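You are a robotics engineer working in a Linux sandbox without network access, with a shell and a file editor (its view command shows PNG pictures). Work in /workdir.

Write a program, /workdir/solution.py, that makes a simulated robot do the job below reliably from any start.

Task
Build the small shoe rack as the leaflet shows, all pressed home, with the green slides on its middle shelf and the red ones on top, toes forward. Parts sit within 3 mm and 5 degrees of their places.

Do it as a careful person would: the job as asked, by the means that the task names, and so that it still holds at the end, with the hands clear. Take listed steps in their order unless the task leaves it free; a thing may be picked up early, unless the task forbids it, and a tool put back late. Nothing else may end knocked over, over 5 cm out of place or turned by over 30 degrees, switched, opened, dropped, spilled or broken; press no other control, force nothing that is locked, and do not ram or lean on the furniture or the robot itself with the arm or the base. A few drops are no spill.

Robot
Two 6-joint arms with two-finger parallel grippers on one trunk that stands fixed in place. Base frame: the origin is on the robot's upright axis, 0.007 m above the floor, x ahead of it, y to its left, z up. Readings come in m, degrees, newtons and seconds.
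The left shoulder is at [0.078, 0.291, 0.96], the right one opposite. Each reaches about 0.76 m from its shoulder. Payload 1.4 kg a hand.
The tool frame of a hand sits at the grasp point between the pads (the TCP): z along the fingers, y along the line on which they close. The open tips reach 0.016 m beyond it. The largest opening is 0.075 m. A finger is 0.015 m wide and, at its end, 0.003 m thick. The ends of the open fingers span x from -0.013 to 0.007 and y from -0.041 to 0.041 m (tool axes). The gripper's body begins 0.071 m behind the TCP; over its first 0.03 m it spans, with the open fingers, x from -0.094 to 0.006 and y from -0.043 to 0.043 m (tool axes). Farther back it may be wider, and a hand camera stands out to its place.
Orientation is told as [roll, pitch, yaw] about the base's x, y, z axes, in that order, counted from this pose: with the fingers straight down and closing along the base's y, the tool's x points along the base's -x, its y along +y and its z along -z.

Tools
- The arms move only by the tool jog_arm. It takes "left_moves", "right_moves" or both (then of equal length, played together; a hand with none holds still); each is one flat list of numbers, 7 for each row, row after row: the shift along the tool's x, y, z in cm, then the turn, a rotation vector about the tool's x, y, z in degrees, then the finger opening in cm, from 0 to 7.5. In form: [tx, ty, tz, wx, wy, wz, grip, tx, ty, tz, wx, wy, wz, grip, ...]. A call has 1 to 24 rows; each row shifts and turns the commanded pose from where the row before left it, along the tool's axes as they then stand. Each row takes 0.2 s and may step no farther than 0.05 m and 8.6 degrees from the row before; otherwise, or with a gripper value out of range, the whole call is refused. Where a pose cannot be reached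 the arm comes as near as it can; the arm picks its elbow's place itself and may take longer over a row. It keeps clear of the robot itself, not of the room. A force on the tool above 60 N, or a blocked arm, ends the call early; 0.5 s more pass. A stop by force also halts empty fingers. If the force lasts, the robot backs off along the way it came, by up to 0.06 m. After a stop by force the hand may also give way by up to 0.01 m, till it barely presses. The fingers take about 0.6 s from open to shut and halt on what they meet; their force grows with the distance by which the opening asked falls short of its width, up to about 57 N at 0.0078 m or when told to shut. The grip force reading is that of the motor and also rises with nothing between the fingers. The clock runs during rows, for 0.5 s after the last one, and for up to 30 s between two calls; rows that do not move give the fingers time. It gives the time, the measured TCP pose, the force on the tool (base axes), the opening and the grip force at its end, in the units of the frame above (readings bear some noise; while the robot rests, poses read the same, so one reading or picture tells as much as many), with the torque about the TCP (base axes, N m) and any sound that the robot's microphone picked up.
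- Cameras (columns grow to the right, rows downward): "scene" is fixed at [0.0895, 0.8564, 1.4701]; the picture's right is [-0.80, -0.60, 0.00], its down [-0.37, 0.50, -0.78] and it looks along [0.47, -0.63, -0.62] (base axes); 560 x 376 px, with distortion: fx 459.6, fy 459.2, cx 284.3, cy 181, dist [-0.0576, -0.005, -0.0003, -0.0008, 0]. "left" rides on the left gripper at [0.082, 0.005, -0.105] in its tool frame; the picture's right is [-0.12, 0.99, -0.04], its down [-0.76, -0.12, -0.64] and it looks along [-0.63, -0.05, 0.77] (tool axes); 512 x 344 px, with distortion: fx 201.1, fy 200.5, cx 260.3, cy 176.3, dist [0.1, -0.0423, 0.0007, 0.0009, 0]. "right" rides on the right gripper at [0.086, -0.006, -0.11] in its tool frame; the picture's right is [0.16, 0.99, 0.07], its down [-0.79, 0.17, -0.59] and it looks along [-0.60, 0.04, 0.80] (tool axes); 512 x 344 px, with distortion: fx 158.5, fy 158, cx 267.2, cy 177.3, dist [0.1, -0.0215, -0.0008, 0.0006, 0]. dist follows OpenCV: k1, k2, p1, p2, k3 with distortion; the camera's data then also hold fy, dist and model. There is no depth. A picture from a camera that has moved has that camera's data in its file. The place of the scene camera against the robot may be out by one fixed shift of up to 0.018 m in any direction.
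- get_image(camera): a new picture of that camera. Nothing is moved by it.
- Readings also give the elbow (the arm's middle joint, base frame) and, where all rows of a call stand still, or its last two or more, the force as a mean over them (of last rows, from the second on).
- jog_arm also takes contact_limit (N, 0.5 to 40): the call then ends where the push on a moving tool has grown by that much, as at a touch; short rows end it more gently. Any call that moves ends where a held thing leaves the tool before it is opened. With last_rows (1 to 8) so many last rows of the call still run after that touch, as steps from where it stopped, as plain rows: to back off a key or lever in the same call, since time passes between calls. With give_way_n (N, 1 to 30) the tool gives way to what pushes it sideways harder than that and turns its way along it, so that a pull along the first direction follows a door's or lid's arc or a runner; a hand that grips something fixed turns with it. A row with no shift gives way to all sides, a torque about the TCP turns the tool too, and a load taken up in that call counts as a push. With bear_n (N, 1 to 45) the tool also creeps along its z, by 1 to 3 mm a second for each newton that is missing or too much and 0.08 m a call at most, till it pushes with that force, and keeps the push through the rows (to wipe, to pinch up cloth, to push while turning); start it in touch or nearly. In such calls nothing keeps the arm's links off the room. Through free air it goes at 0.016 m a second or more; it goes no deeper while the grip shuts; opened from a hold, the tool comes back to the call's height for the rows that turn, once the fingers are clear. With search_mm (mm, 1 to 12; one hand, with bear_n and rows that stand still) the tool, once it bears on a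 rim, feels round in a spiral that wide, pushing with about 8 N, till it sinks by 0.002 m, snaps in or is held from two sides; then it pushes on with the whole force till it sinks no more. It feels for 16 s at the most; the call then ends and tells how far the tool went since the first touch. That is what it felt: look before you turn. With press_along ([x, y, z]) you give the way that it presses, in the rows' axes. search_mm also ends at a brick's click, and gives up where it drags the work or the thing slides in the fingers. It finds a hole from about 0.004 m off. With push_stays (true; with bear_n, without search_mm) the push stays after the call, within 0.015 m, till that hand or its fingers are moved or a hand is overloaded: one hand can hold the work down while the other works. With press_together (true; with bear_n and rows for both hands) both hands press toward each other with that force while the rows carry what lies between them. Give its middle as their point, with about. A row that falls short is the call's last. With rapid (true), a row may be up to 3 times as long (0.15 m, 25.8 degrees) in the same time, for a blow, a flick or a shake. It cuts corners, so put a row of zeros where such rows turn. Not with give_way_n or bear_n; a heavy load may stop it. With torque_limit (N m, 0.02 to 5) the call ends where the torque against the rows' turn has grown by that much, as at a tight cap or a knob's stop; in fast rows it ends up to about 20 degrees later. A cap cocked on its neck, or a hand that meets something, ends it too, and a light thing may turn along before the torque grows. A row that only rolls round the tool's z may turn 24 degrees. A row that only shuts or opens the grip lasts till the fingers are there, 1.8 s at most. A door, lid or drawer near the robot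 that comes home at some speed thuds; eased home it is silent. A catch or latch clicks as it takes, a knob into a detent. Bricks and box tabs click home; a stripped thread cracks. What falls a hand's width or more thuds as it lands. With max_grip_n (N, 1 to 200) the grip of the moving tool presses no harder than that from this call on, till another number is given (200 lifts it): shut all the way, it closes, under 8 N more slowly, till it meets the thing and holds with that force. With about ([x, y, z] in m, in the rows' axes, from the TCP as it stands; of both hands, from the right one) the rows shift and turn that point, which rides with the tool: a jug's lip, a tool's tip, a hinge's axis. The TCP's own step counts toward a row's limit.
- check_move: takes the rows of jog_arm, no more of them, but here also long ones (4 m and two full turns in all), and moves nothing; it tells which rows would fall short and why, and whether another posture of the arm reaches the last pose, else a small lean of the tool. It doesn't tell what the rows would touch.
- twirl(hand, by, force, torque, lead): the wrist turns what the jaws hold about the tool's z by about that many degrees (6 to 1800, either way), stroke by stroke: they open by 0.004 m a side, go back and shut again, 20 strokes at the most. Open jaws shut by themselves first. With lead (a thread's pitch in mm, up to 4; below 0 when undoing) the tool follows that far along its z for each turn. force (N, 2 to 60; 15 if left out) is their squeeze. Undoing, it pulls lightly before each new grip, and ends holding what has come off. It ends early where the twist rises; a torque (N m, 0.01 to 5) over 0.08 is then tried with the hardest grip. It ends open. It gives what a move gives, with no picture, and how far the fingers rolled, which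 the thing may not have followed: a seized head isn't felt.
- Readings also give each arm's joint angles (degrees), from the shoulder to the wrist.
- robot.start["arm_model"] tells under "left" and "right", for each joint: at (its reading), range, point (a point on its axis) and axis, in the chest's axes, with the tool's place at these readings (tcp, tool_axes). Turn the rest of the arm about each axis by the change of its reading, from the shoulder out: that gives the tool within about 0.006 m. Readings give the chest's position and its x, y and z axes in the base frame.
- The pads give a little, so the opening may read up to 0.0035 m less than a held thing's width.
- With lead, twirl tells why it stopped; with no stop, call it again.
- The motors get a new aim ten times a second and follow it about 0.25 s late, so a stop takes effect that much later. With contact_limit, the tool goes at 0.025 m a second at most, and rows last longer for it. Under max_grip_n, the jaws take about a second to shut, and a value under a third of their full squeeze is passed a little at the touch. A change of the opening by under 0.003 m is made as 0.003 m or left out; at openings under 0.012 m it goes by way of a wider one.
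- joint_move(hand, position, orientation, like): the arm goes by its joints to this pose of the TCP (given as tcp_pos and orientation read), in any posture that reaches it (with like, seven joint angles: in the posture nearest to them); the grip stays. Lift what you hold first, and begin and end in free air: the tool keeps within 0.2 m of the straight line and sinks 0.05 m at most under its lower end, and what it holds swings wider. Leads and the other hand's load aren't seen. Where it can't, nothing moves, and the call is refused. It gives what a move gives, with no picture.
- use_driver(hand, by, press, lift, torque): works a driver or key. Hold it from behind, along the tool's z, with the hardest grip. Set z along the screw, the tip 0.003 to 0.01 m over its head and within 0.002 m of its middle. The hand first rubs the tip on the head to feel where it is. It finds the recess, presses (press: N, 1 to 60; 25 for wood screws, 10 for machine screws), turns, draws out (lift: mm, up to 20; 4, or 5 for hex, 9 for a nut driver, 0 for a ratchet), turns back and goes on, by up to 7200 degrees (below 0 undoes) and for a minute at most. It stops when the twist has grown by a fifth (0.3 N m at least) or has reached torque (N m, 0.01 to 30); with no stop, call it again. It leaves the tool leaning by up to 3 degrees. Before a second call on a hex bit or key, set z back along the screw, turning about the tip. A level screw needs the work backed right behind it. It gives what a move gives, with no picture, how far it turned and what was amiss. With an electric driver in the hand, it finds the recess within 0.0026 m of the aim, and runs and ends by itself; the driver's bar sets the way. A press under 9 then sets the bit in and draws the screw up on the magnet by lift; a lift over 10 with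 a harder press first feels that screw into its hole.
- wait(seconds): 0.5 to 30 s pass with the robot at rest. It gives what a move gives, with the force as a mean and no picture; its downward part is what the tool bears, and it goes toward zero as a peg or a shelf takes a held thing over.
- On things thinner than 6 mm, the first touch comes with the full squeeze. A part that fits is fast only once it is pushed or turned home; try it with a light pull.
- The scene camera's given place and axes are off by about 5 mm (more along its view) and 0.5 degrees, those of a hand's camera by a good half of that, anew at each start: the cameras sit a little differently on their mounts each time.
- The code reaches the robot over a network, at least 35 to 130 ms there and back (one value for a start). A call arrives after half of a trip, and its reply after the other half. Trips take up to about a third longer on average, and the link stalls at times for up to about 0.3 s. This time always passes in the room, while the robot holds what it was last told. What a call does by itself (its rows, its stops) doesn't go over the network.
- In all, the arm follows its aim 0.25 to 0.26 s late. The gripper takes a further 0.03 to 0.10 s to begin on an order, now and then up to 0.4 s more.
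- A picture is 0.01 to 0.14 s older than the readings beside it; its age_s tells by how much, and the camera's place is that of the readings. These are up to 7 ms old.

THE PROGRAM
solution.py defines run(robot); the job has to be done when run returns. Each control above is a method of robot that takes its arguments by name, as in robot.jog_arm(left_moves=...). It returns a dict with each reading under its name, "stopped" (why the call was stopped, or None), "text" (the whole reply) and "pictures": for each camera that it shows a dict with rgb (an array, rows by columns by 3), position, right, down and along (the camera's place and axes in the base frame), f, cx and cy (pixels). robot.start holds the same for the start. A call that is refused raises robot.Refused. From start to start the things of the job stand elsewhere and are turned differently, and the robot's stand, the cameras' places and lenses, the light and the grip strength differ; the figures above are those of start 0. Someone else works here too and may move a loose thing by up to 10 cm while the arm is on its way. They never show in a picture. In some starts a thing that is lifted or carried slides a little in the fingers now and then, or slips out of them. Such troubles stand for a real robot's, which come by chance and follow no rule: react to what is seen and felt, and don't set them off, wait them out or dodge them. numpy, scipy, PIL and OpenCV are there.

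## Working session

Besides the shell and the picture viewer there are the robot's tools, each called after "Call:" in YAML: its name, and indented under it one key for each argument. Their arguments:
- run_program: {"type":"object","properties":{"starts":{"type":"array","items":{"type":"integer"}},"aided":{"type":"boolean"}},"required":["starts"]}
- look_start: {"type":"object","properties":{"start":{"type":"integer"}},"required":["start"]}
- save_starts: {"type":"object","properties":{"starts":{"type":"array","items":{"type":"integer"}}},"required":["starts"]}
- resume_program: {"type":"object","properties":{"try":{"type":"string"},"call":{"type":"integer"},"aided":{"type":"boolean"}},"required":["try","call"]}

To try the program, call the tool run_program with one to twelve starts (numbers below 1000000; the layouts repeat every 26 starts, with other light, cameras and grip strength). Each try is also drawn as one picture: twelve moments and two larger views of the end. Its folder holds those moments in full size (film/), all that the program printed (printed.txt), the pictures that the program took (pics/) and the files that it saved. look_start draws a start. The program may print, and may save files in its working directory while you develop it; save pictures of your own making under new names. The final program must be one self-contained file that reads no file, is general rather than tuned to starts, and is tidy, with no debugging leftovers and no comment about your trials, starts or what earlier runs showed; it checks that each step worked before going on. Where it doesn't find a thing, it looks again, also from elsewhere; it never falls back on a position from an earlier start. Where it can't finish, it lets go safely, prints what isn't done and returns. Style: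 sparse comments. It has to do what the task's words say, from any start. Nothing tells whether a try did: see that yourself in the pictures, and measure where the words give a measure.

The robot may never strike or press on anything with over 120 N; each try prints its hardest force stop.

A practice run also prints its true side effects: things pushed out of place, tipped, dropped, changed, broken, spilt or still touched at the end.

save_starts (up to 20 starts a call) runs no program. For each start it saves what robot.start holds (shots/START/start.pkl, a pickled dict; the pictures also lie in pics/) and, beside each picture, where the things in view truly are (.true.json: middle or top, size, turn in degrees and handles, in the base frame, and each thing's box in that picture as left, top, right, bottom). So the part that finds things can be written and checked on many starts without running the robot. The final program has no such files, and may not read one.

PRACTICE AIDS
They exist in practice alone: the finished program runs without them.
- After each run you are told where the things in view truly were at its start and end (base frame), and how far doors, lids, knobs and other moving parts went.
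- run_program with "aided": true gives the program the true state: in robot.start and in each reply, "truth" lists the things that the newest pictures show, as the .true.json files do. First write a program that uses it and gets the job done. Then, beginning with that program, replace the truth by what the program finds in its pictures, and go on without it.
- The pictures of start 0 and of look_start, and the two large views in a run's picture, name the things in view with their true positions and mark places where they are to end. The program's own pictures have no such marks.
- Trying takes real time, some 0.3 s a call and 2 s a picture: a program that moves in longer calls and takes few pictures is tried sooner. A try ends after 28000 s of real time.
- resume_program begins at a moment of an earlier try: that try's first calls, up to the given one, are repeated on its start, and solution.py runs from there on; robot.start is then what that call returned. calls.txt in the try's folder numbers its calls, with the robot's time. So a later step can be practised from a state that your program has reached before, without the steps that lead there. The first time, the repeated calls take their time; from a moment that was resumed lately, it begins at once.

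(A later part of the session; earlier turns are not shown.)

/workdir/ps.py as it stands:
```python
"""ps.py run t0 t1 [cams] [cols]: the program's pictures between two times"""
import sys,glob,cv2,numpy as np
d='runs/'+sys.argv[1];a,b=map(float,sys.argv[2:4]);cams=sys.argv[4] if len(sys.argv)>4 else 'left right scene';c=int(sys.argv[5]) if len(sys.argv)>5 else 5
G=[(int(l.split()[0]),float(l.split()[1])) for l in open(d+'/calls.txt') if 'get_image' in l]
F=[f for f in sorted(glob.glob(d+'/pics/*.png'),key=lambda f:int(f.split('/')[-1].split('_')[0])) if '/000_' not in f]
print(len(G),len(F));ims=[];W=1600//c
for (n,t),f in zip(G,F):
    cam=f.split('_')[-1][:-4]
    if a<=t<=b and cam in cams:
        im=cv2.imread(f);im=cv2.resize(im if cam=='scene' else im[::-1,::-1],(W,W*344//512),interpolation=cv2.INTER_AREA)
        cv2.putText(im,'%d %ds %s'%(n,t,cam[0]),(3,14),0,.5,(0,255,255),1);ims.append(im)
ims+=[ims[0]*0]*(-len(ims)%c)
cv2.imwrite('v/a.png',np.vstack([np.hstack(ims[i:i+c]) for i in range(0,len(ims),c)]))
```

```bash
cd /workdir && cmp solution.py old/final_d.py && echo same; grep -n "SLIDE_AT\b\|^STOREY\|^CORNERS" src/shapes.py; cat t56.py; for r in runs/071_*; do echo "== $r"; grep -v "jog_arm$\|get_image$\|joint_move$" $r/calls.txt | cut -c1-160 | head -8; done
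```

```text
same
7:CORNERS = np.array([[-1, 1, 0], [1, 1, 0], [-1, -1, 0], [1, -1, 0]]) * np.r_[BOSS_AT, 0]
11:STOREY = TUBE_LENGTH + SHELF_HEIGHT - SOCKET_DEPTH - UNDER_SOCKET_DEPTH
15:SLIDE_AT, SLIDE_SPOTS = 0.056, np.array([[-0.03, 0, 0], [0.03, 0, 0]])
"""t56.py RUN: true slide errors along (toward toe) and across"""
import sys,pickle,glob,numpy as np
E=[]
for r in sorted(glob.glob('runs/%s_*'%sys.argv[1])):
    if 'DONE' not in open(r+'/printed.txt').read(): continue
    D=[pickle.load(open(f,'rb')) for f in sorted(glob.glob(r+'/v*.pkl'))[-6:]]
    T={(u['name'],tuple(np.round(u['centre'],2))):u for d in D for u in d['truth']}.values()
    sh=[u for u in T if 'pink' in u['name']][0];s=sh['size'][0]/.3;a=np.radians(sh['yaw']%180);R=np.array([[np.cos(a),np.sin(a)],[-np.sin(a),np.cos(a)]])
    for u in T:
        if 'slide' in u['name']:
            p=R@np.subtract(u['centre'],sh['centre'])[:2];E.append([p[0]-np.sign(p[0])*.056*s,abs(p[0])-.056*s,p[1]])
E=1000*np.array(E);print(len(E),'left/outward/toe mean',E.mean(0).round(2),'sd',E.std(0).round(2),'max',np.sort(np.hypot(E[:,0],E[:,2]))[-4:].round(1))
== runs/071_start286
== runs/071_start287
== runs/071_start288
== runs/071_start289
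== runs/071_start290
== runs/071_start291
== runs/071_start292
== runs/071_start293
== runs/071_start294
== runs/071_start307
```

View /workdir/runs/071_start286/film.png

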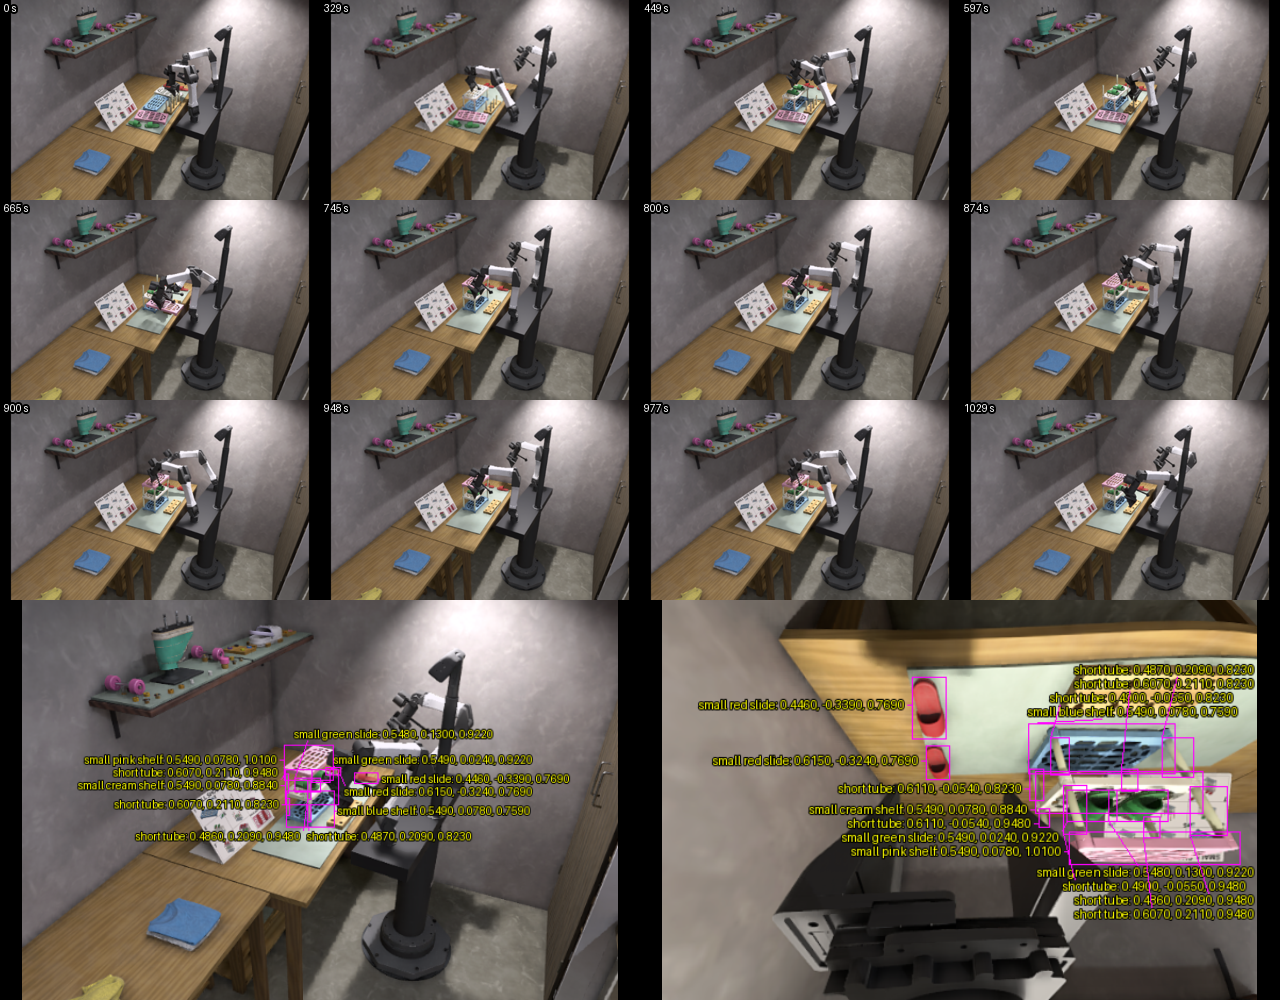

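```bash
cd /workdir && cat > /tmp/m.py <<'E'
import numpy as np
D={287:([(683,122),(571,167),(583,-125),(471,-79)],[(596,71,158),(557,-28,157),(596,73,156),(556,-27,159)],(762,888,1013)),
288:([(494,-178),(629,-184),(508,119),(643,113)],[(566,-92,178),(571,29,177),(572,27,176),(566,-93,176)],(763,904,1044)),
289:([(446,309),(510,20),(578,338),(642,49)],[(557,120,-167),(531,237,-167),(557,120,-168),(531,238,-167)],(760,900,1040)),
290:([(653,-114),(527,-108),(665,163),(539,168)],[(599,84,178),(593,-30,177),(600,83,177),(593,-28,178)],(772,903,1033)),
291:([(491,78),(452,-192),(576,-210),(614,61)],[(540,-11,172),(525,-120,172),(525,-121,172),(540,-11,173)],(764,893,1022)),
292:([(388,156),(344,-103),(462,-123),(506,136)],[(418,-36,170),(435,69,170),(416,-37,171),(434,69,170)],(775,899,1023)),
293:([(460,49),(498,-203),(575,66),(613,-186)],[(529,-17,-171),(545,-120,-173),(529,-18,-171),(545,-120,-171)],(767,887,1007)),
294:([(591,97),(387,-107),(499,-149),(479,139)],[(469,-55,160),(507,45,160),(469,-56,160),(506,45,160)],(773,897,1022)),
307:([(412,-14),(332,258),(456,294),(536,22)],[(449,85,-164),(417,196,-162),(418,195,-164),(450,86,-163)],(758,892,1026))}
for k,(t,S,z) in D.items():
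    t=np.array(t,float);c=t.mean(0);o=t[np.argsort(t[:,1])];u=o[2:].mean(0)-o[:2].mean(0);L=np.linalg.norm(u);u/=L;s=L/276
    yaw=np.degrees(np.arctan2(u[1],u[0]))+90
    e=[min(np.linalg.norm(np.array(p[:2])-c-w*56*s*u) for w in(1,-1)) for p in S];a=[abs((p[2]-yaw+180)%360-180) for p in S]
    print(k,np.round(e,1),np.round(a,1),'storey',np.round(np.diff(z)-130*s,1))
E
python /tmp/m.py; grep -n "BOSS_AT" src/shapes.py | head -2; python ps.py 071_start286 730 790 "left right scene" 6; cp v/a.png v/b.png
```

```text
287 [1.3 0.8 2.2 1.9] [0.1 0.9 1.9 1.1] storey [ 0.7 -0.3]
288 [0.8 1.3 1.  0.4] [0.7 0.3 1.3 1.3] storey [ 1. -0.]
289 [0.4 0.6 0.4 0.4] [0.5 0.5 0.5 0.5] storey [0.6 0.6]
290 [0.9 1.3 1.6 1. ] [0.5 0.5 0.5 0.5] storey [ 0.6 -0.4]
291 [1.1 0.8 0.6 1.1] [0.1 0.1 0.1 1.1] storey [0.3 0.3]
292 [1.9 1.1 1.  0.1] [0.4 0.4 0.6 0.4] storey [0.3 0.3]
293 [0.4 0.9 0.7 0.9] [0.4 1.6 0.4 0.4] storey [-0. -0.]
294 [1.3 0.7 1.7 1.7] [0.5 0.5 0.5 0.5] storey [0.3 1.3]
307 [1.2 1.1 0.3 1.2] [0.4 1.6 0.4 0.6] storey [0.5 0.5]
6:BOSS_AT, BOSS_RADIUS, SOCKET_DEPTH, UNDER_SOCKET_DEPTH = np.array([0.1376, 0.0625]), 0.0124, 0.012, 0.015
7:CORNERS = np.array([[-1, 1, 0], [1, 1, 0], [-1, -1, 0], [1, -1, 0]]) * np.r_[BOSS_AT, 0]
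374 374
```

View /workdir/v/b.png

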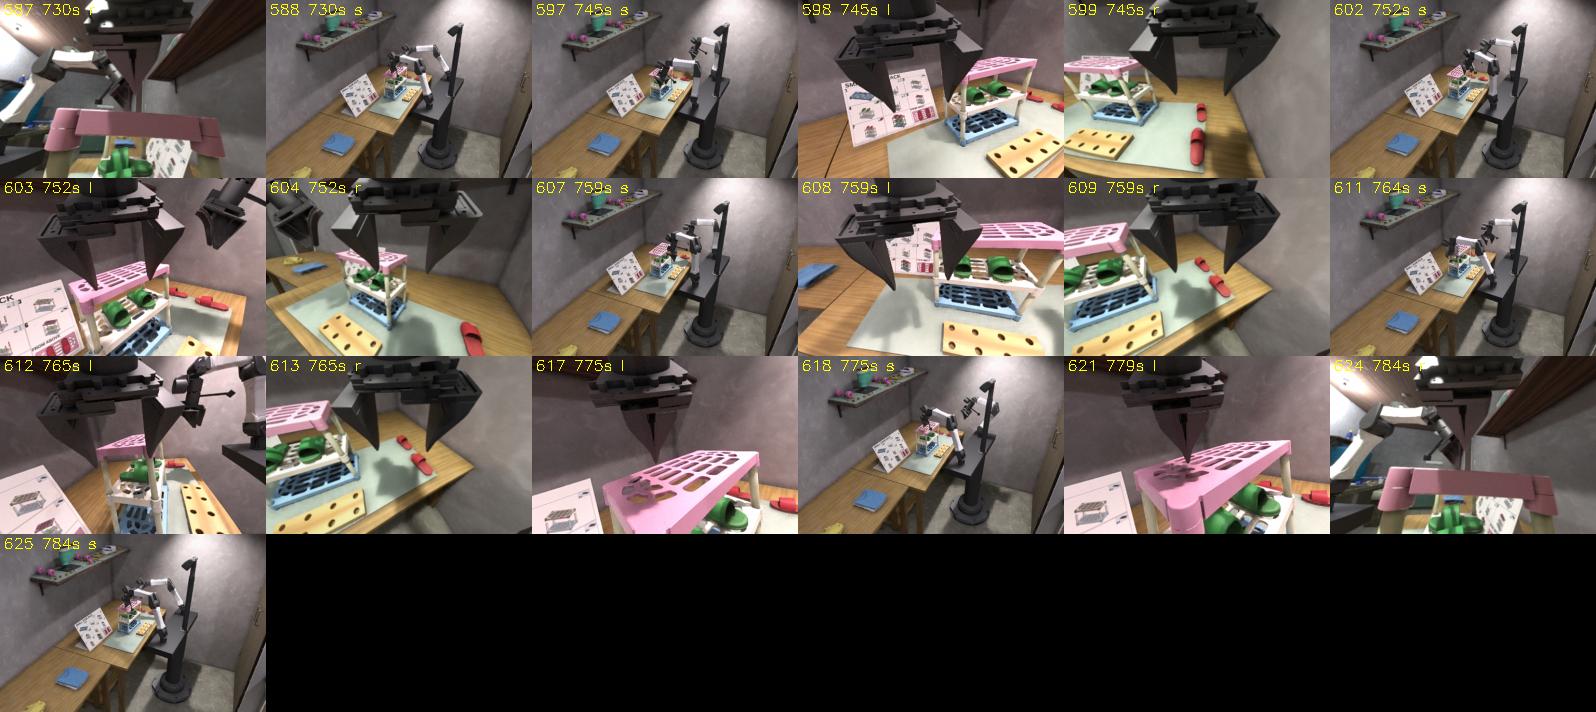

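View /workdir/runs/071_start293/film.png

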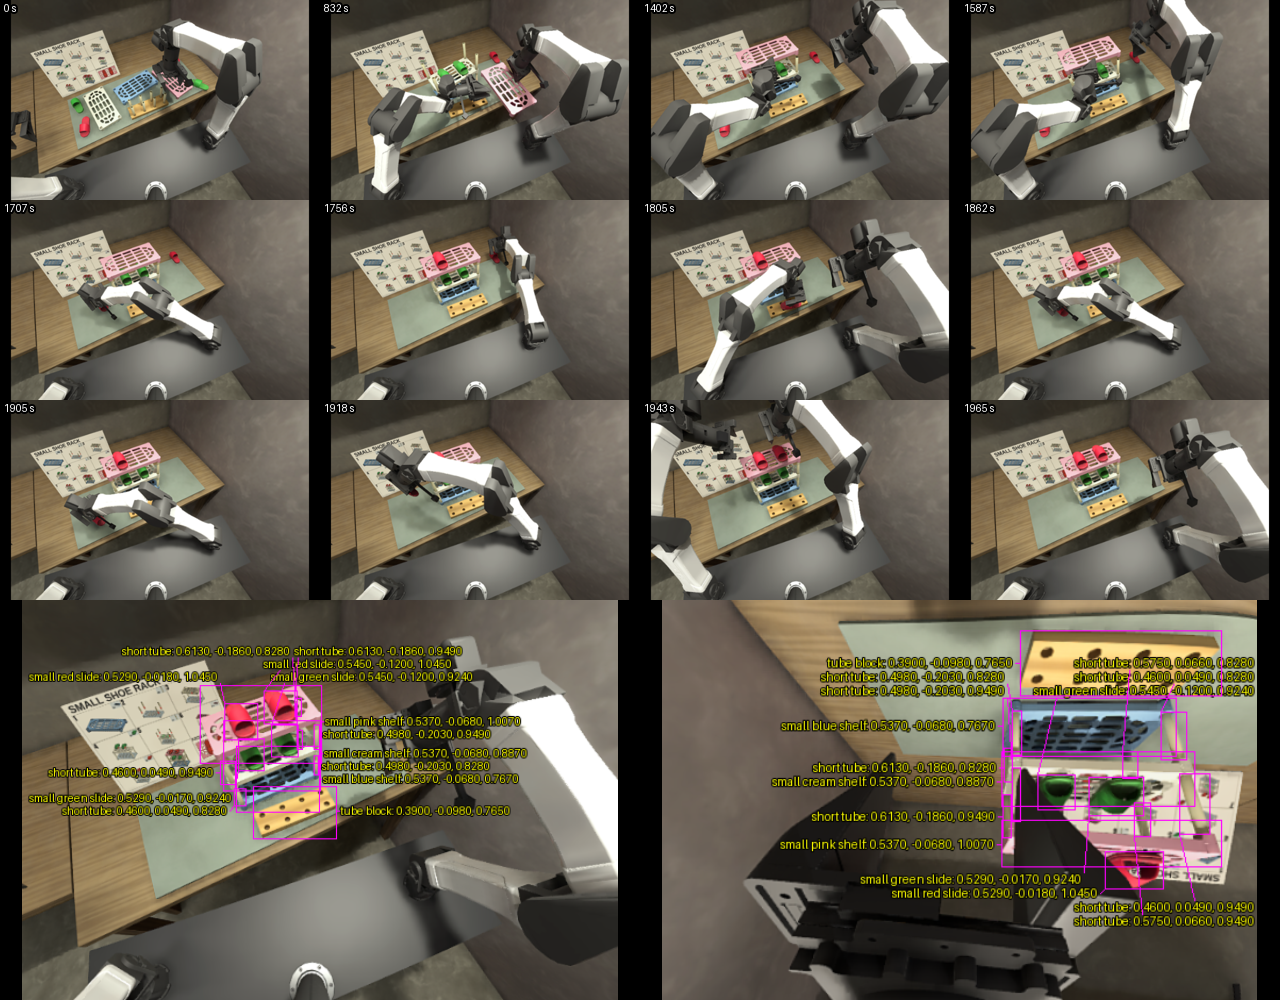

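```bash
cd /workdir && for p in 068 071; do echo "== $p"; grep -v "jog_arm$\|get_image$\|joint_move$" runs/${p}_*/calls.txt | cut -c1-170 | head; done; cmp solution.py runs/071_start307/solution.py && echo "tested file in place"
```

```text
== 068
== 071
tested file in place
```

```bash
cd /workdir && timeout 40 python - <<'E'
import glob,cv2,numpy as np
ims=[]
for d in sorted(glob.glob('runs/071_*')):
    G=[(int(l.split()[0]),float(l.split()[1])) for l in open(d+'/calls.txt') if 'get_image' in l]
    F=[f for f in sorted(glob.glob(d+'/pics/*.png'),key=lambda f:int(f.split('/')[-1].split('_')[0])) if '/000_' not in f]
    C=''.join(f.split('_')[-1][0] for f in F);I=[i for i in range(min(len(G),len(C))-2) if C[i:i+3]=='slr' and G[i+2][0]-G[i][0]==2]
    S=[i for i in I if i and i-3 not in I];print(d[-3:],[int(G[i][1]) for i in S])
    if d.endswith('286'): continue
    for i in S:
        k=max(j for j in range(i) if C[j]!='s')
        for j in (k,i):
            im=cv2.imread(F[j]);im=cv2.resize(im if C[j]=='s' else im[::-1,::-1],(266,179),interpolation=cv2.INTER_AREA);cv2.putText(im,'%s %ds'%(d[-3:],G[j][1]),(3,14),0,.5,(0,255,255),1);ims.append(im)
ims=ims[:48];ims+=[ims[0]*0]*(-len(ims)%6);cv2.imwrite('v/a.png',np.vstack([np.hstack(ims[i:i+6]) for i in range(0,len(ims),6)]))
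E
```

```text
286 [745, 799, 833, 866, 914, 948, 992]
287 [959]
288 [934, 1088]
289 [255]
290 [548, 612]
291 [380]
292 []
293 [488, 539, 1022, 1217, 1401, 1581, 1890]
294 [392, 449, 941]
307 [1036]
```

View /workdir/v/a.png

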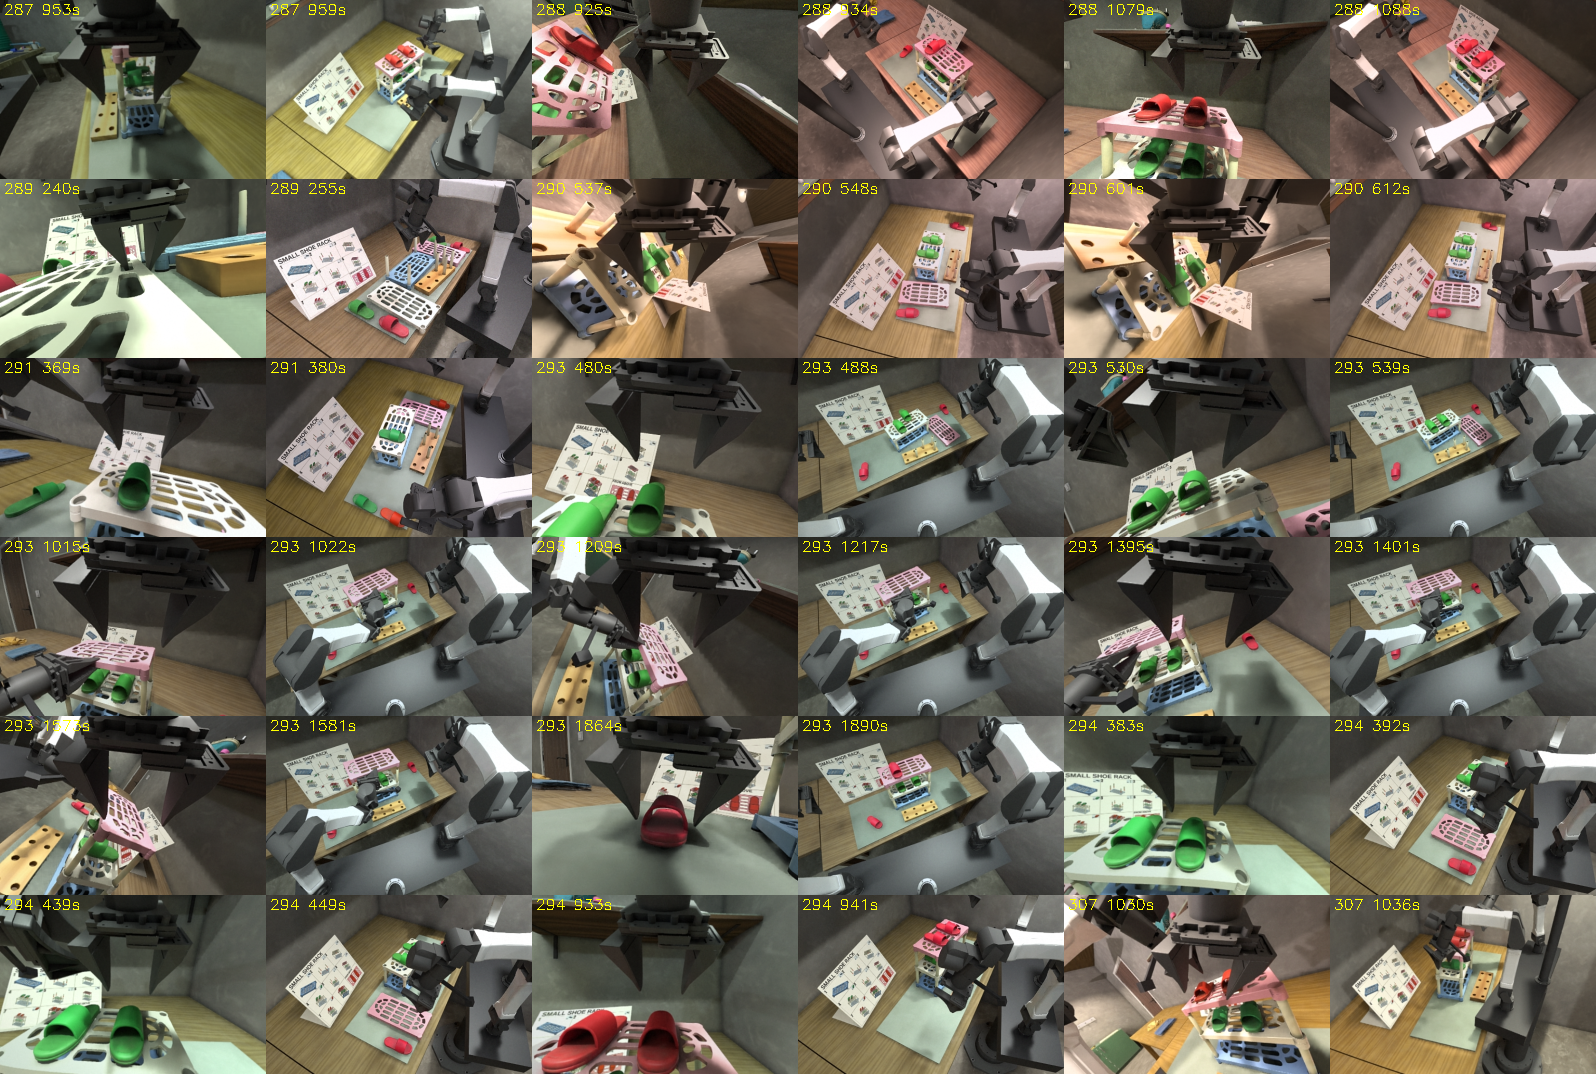

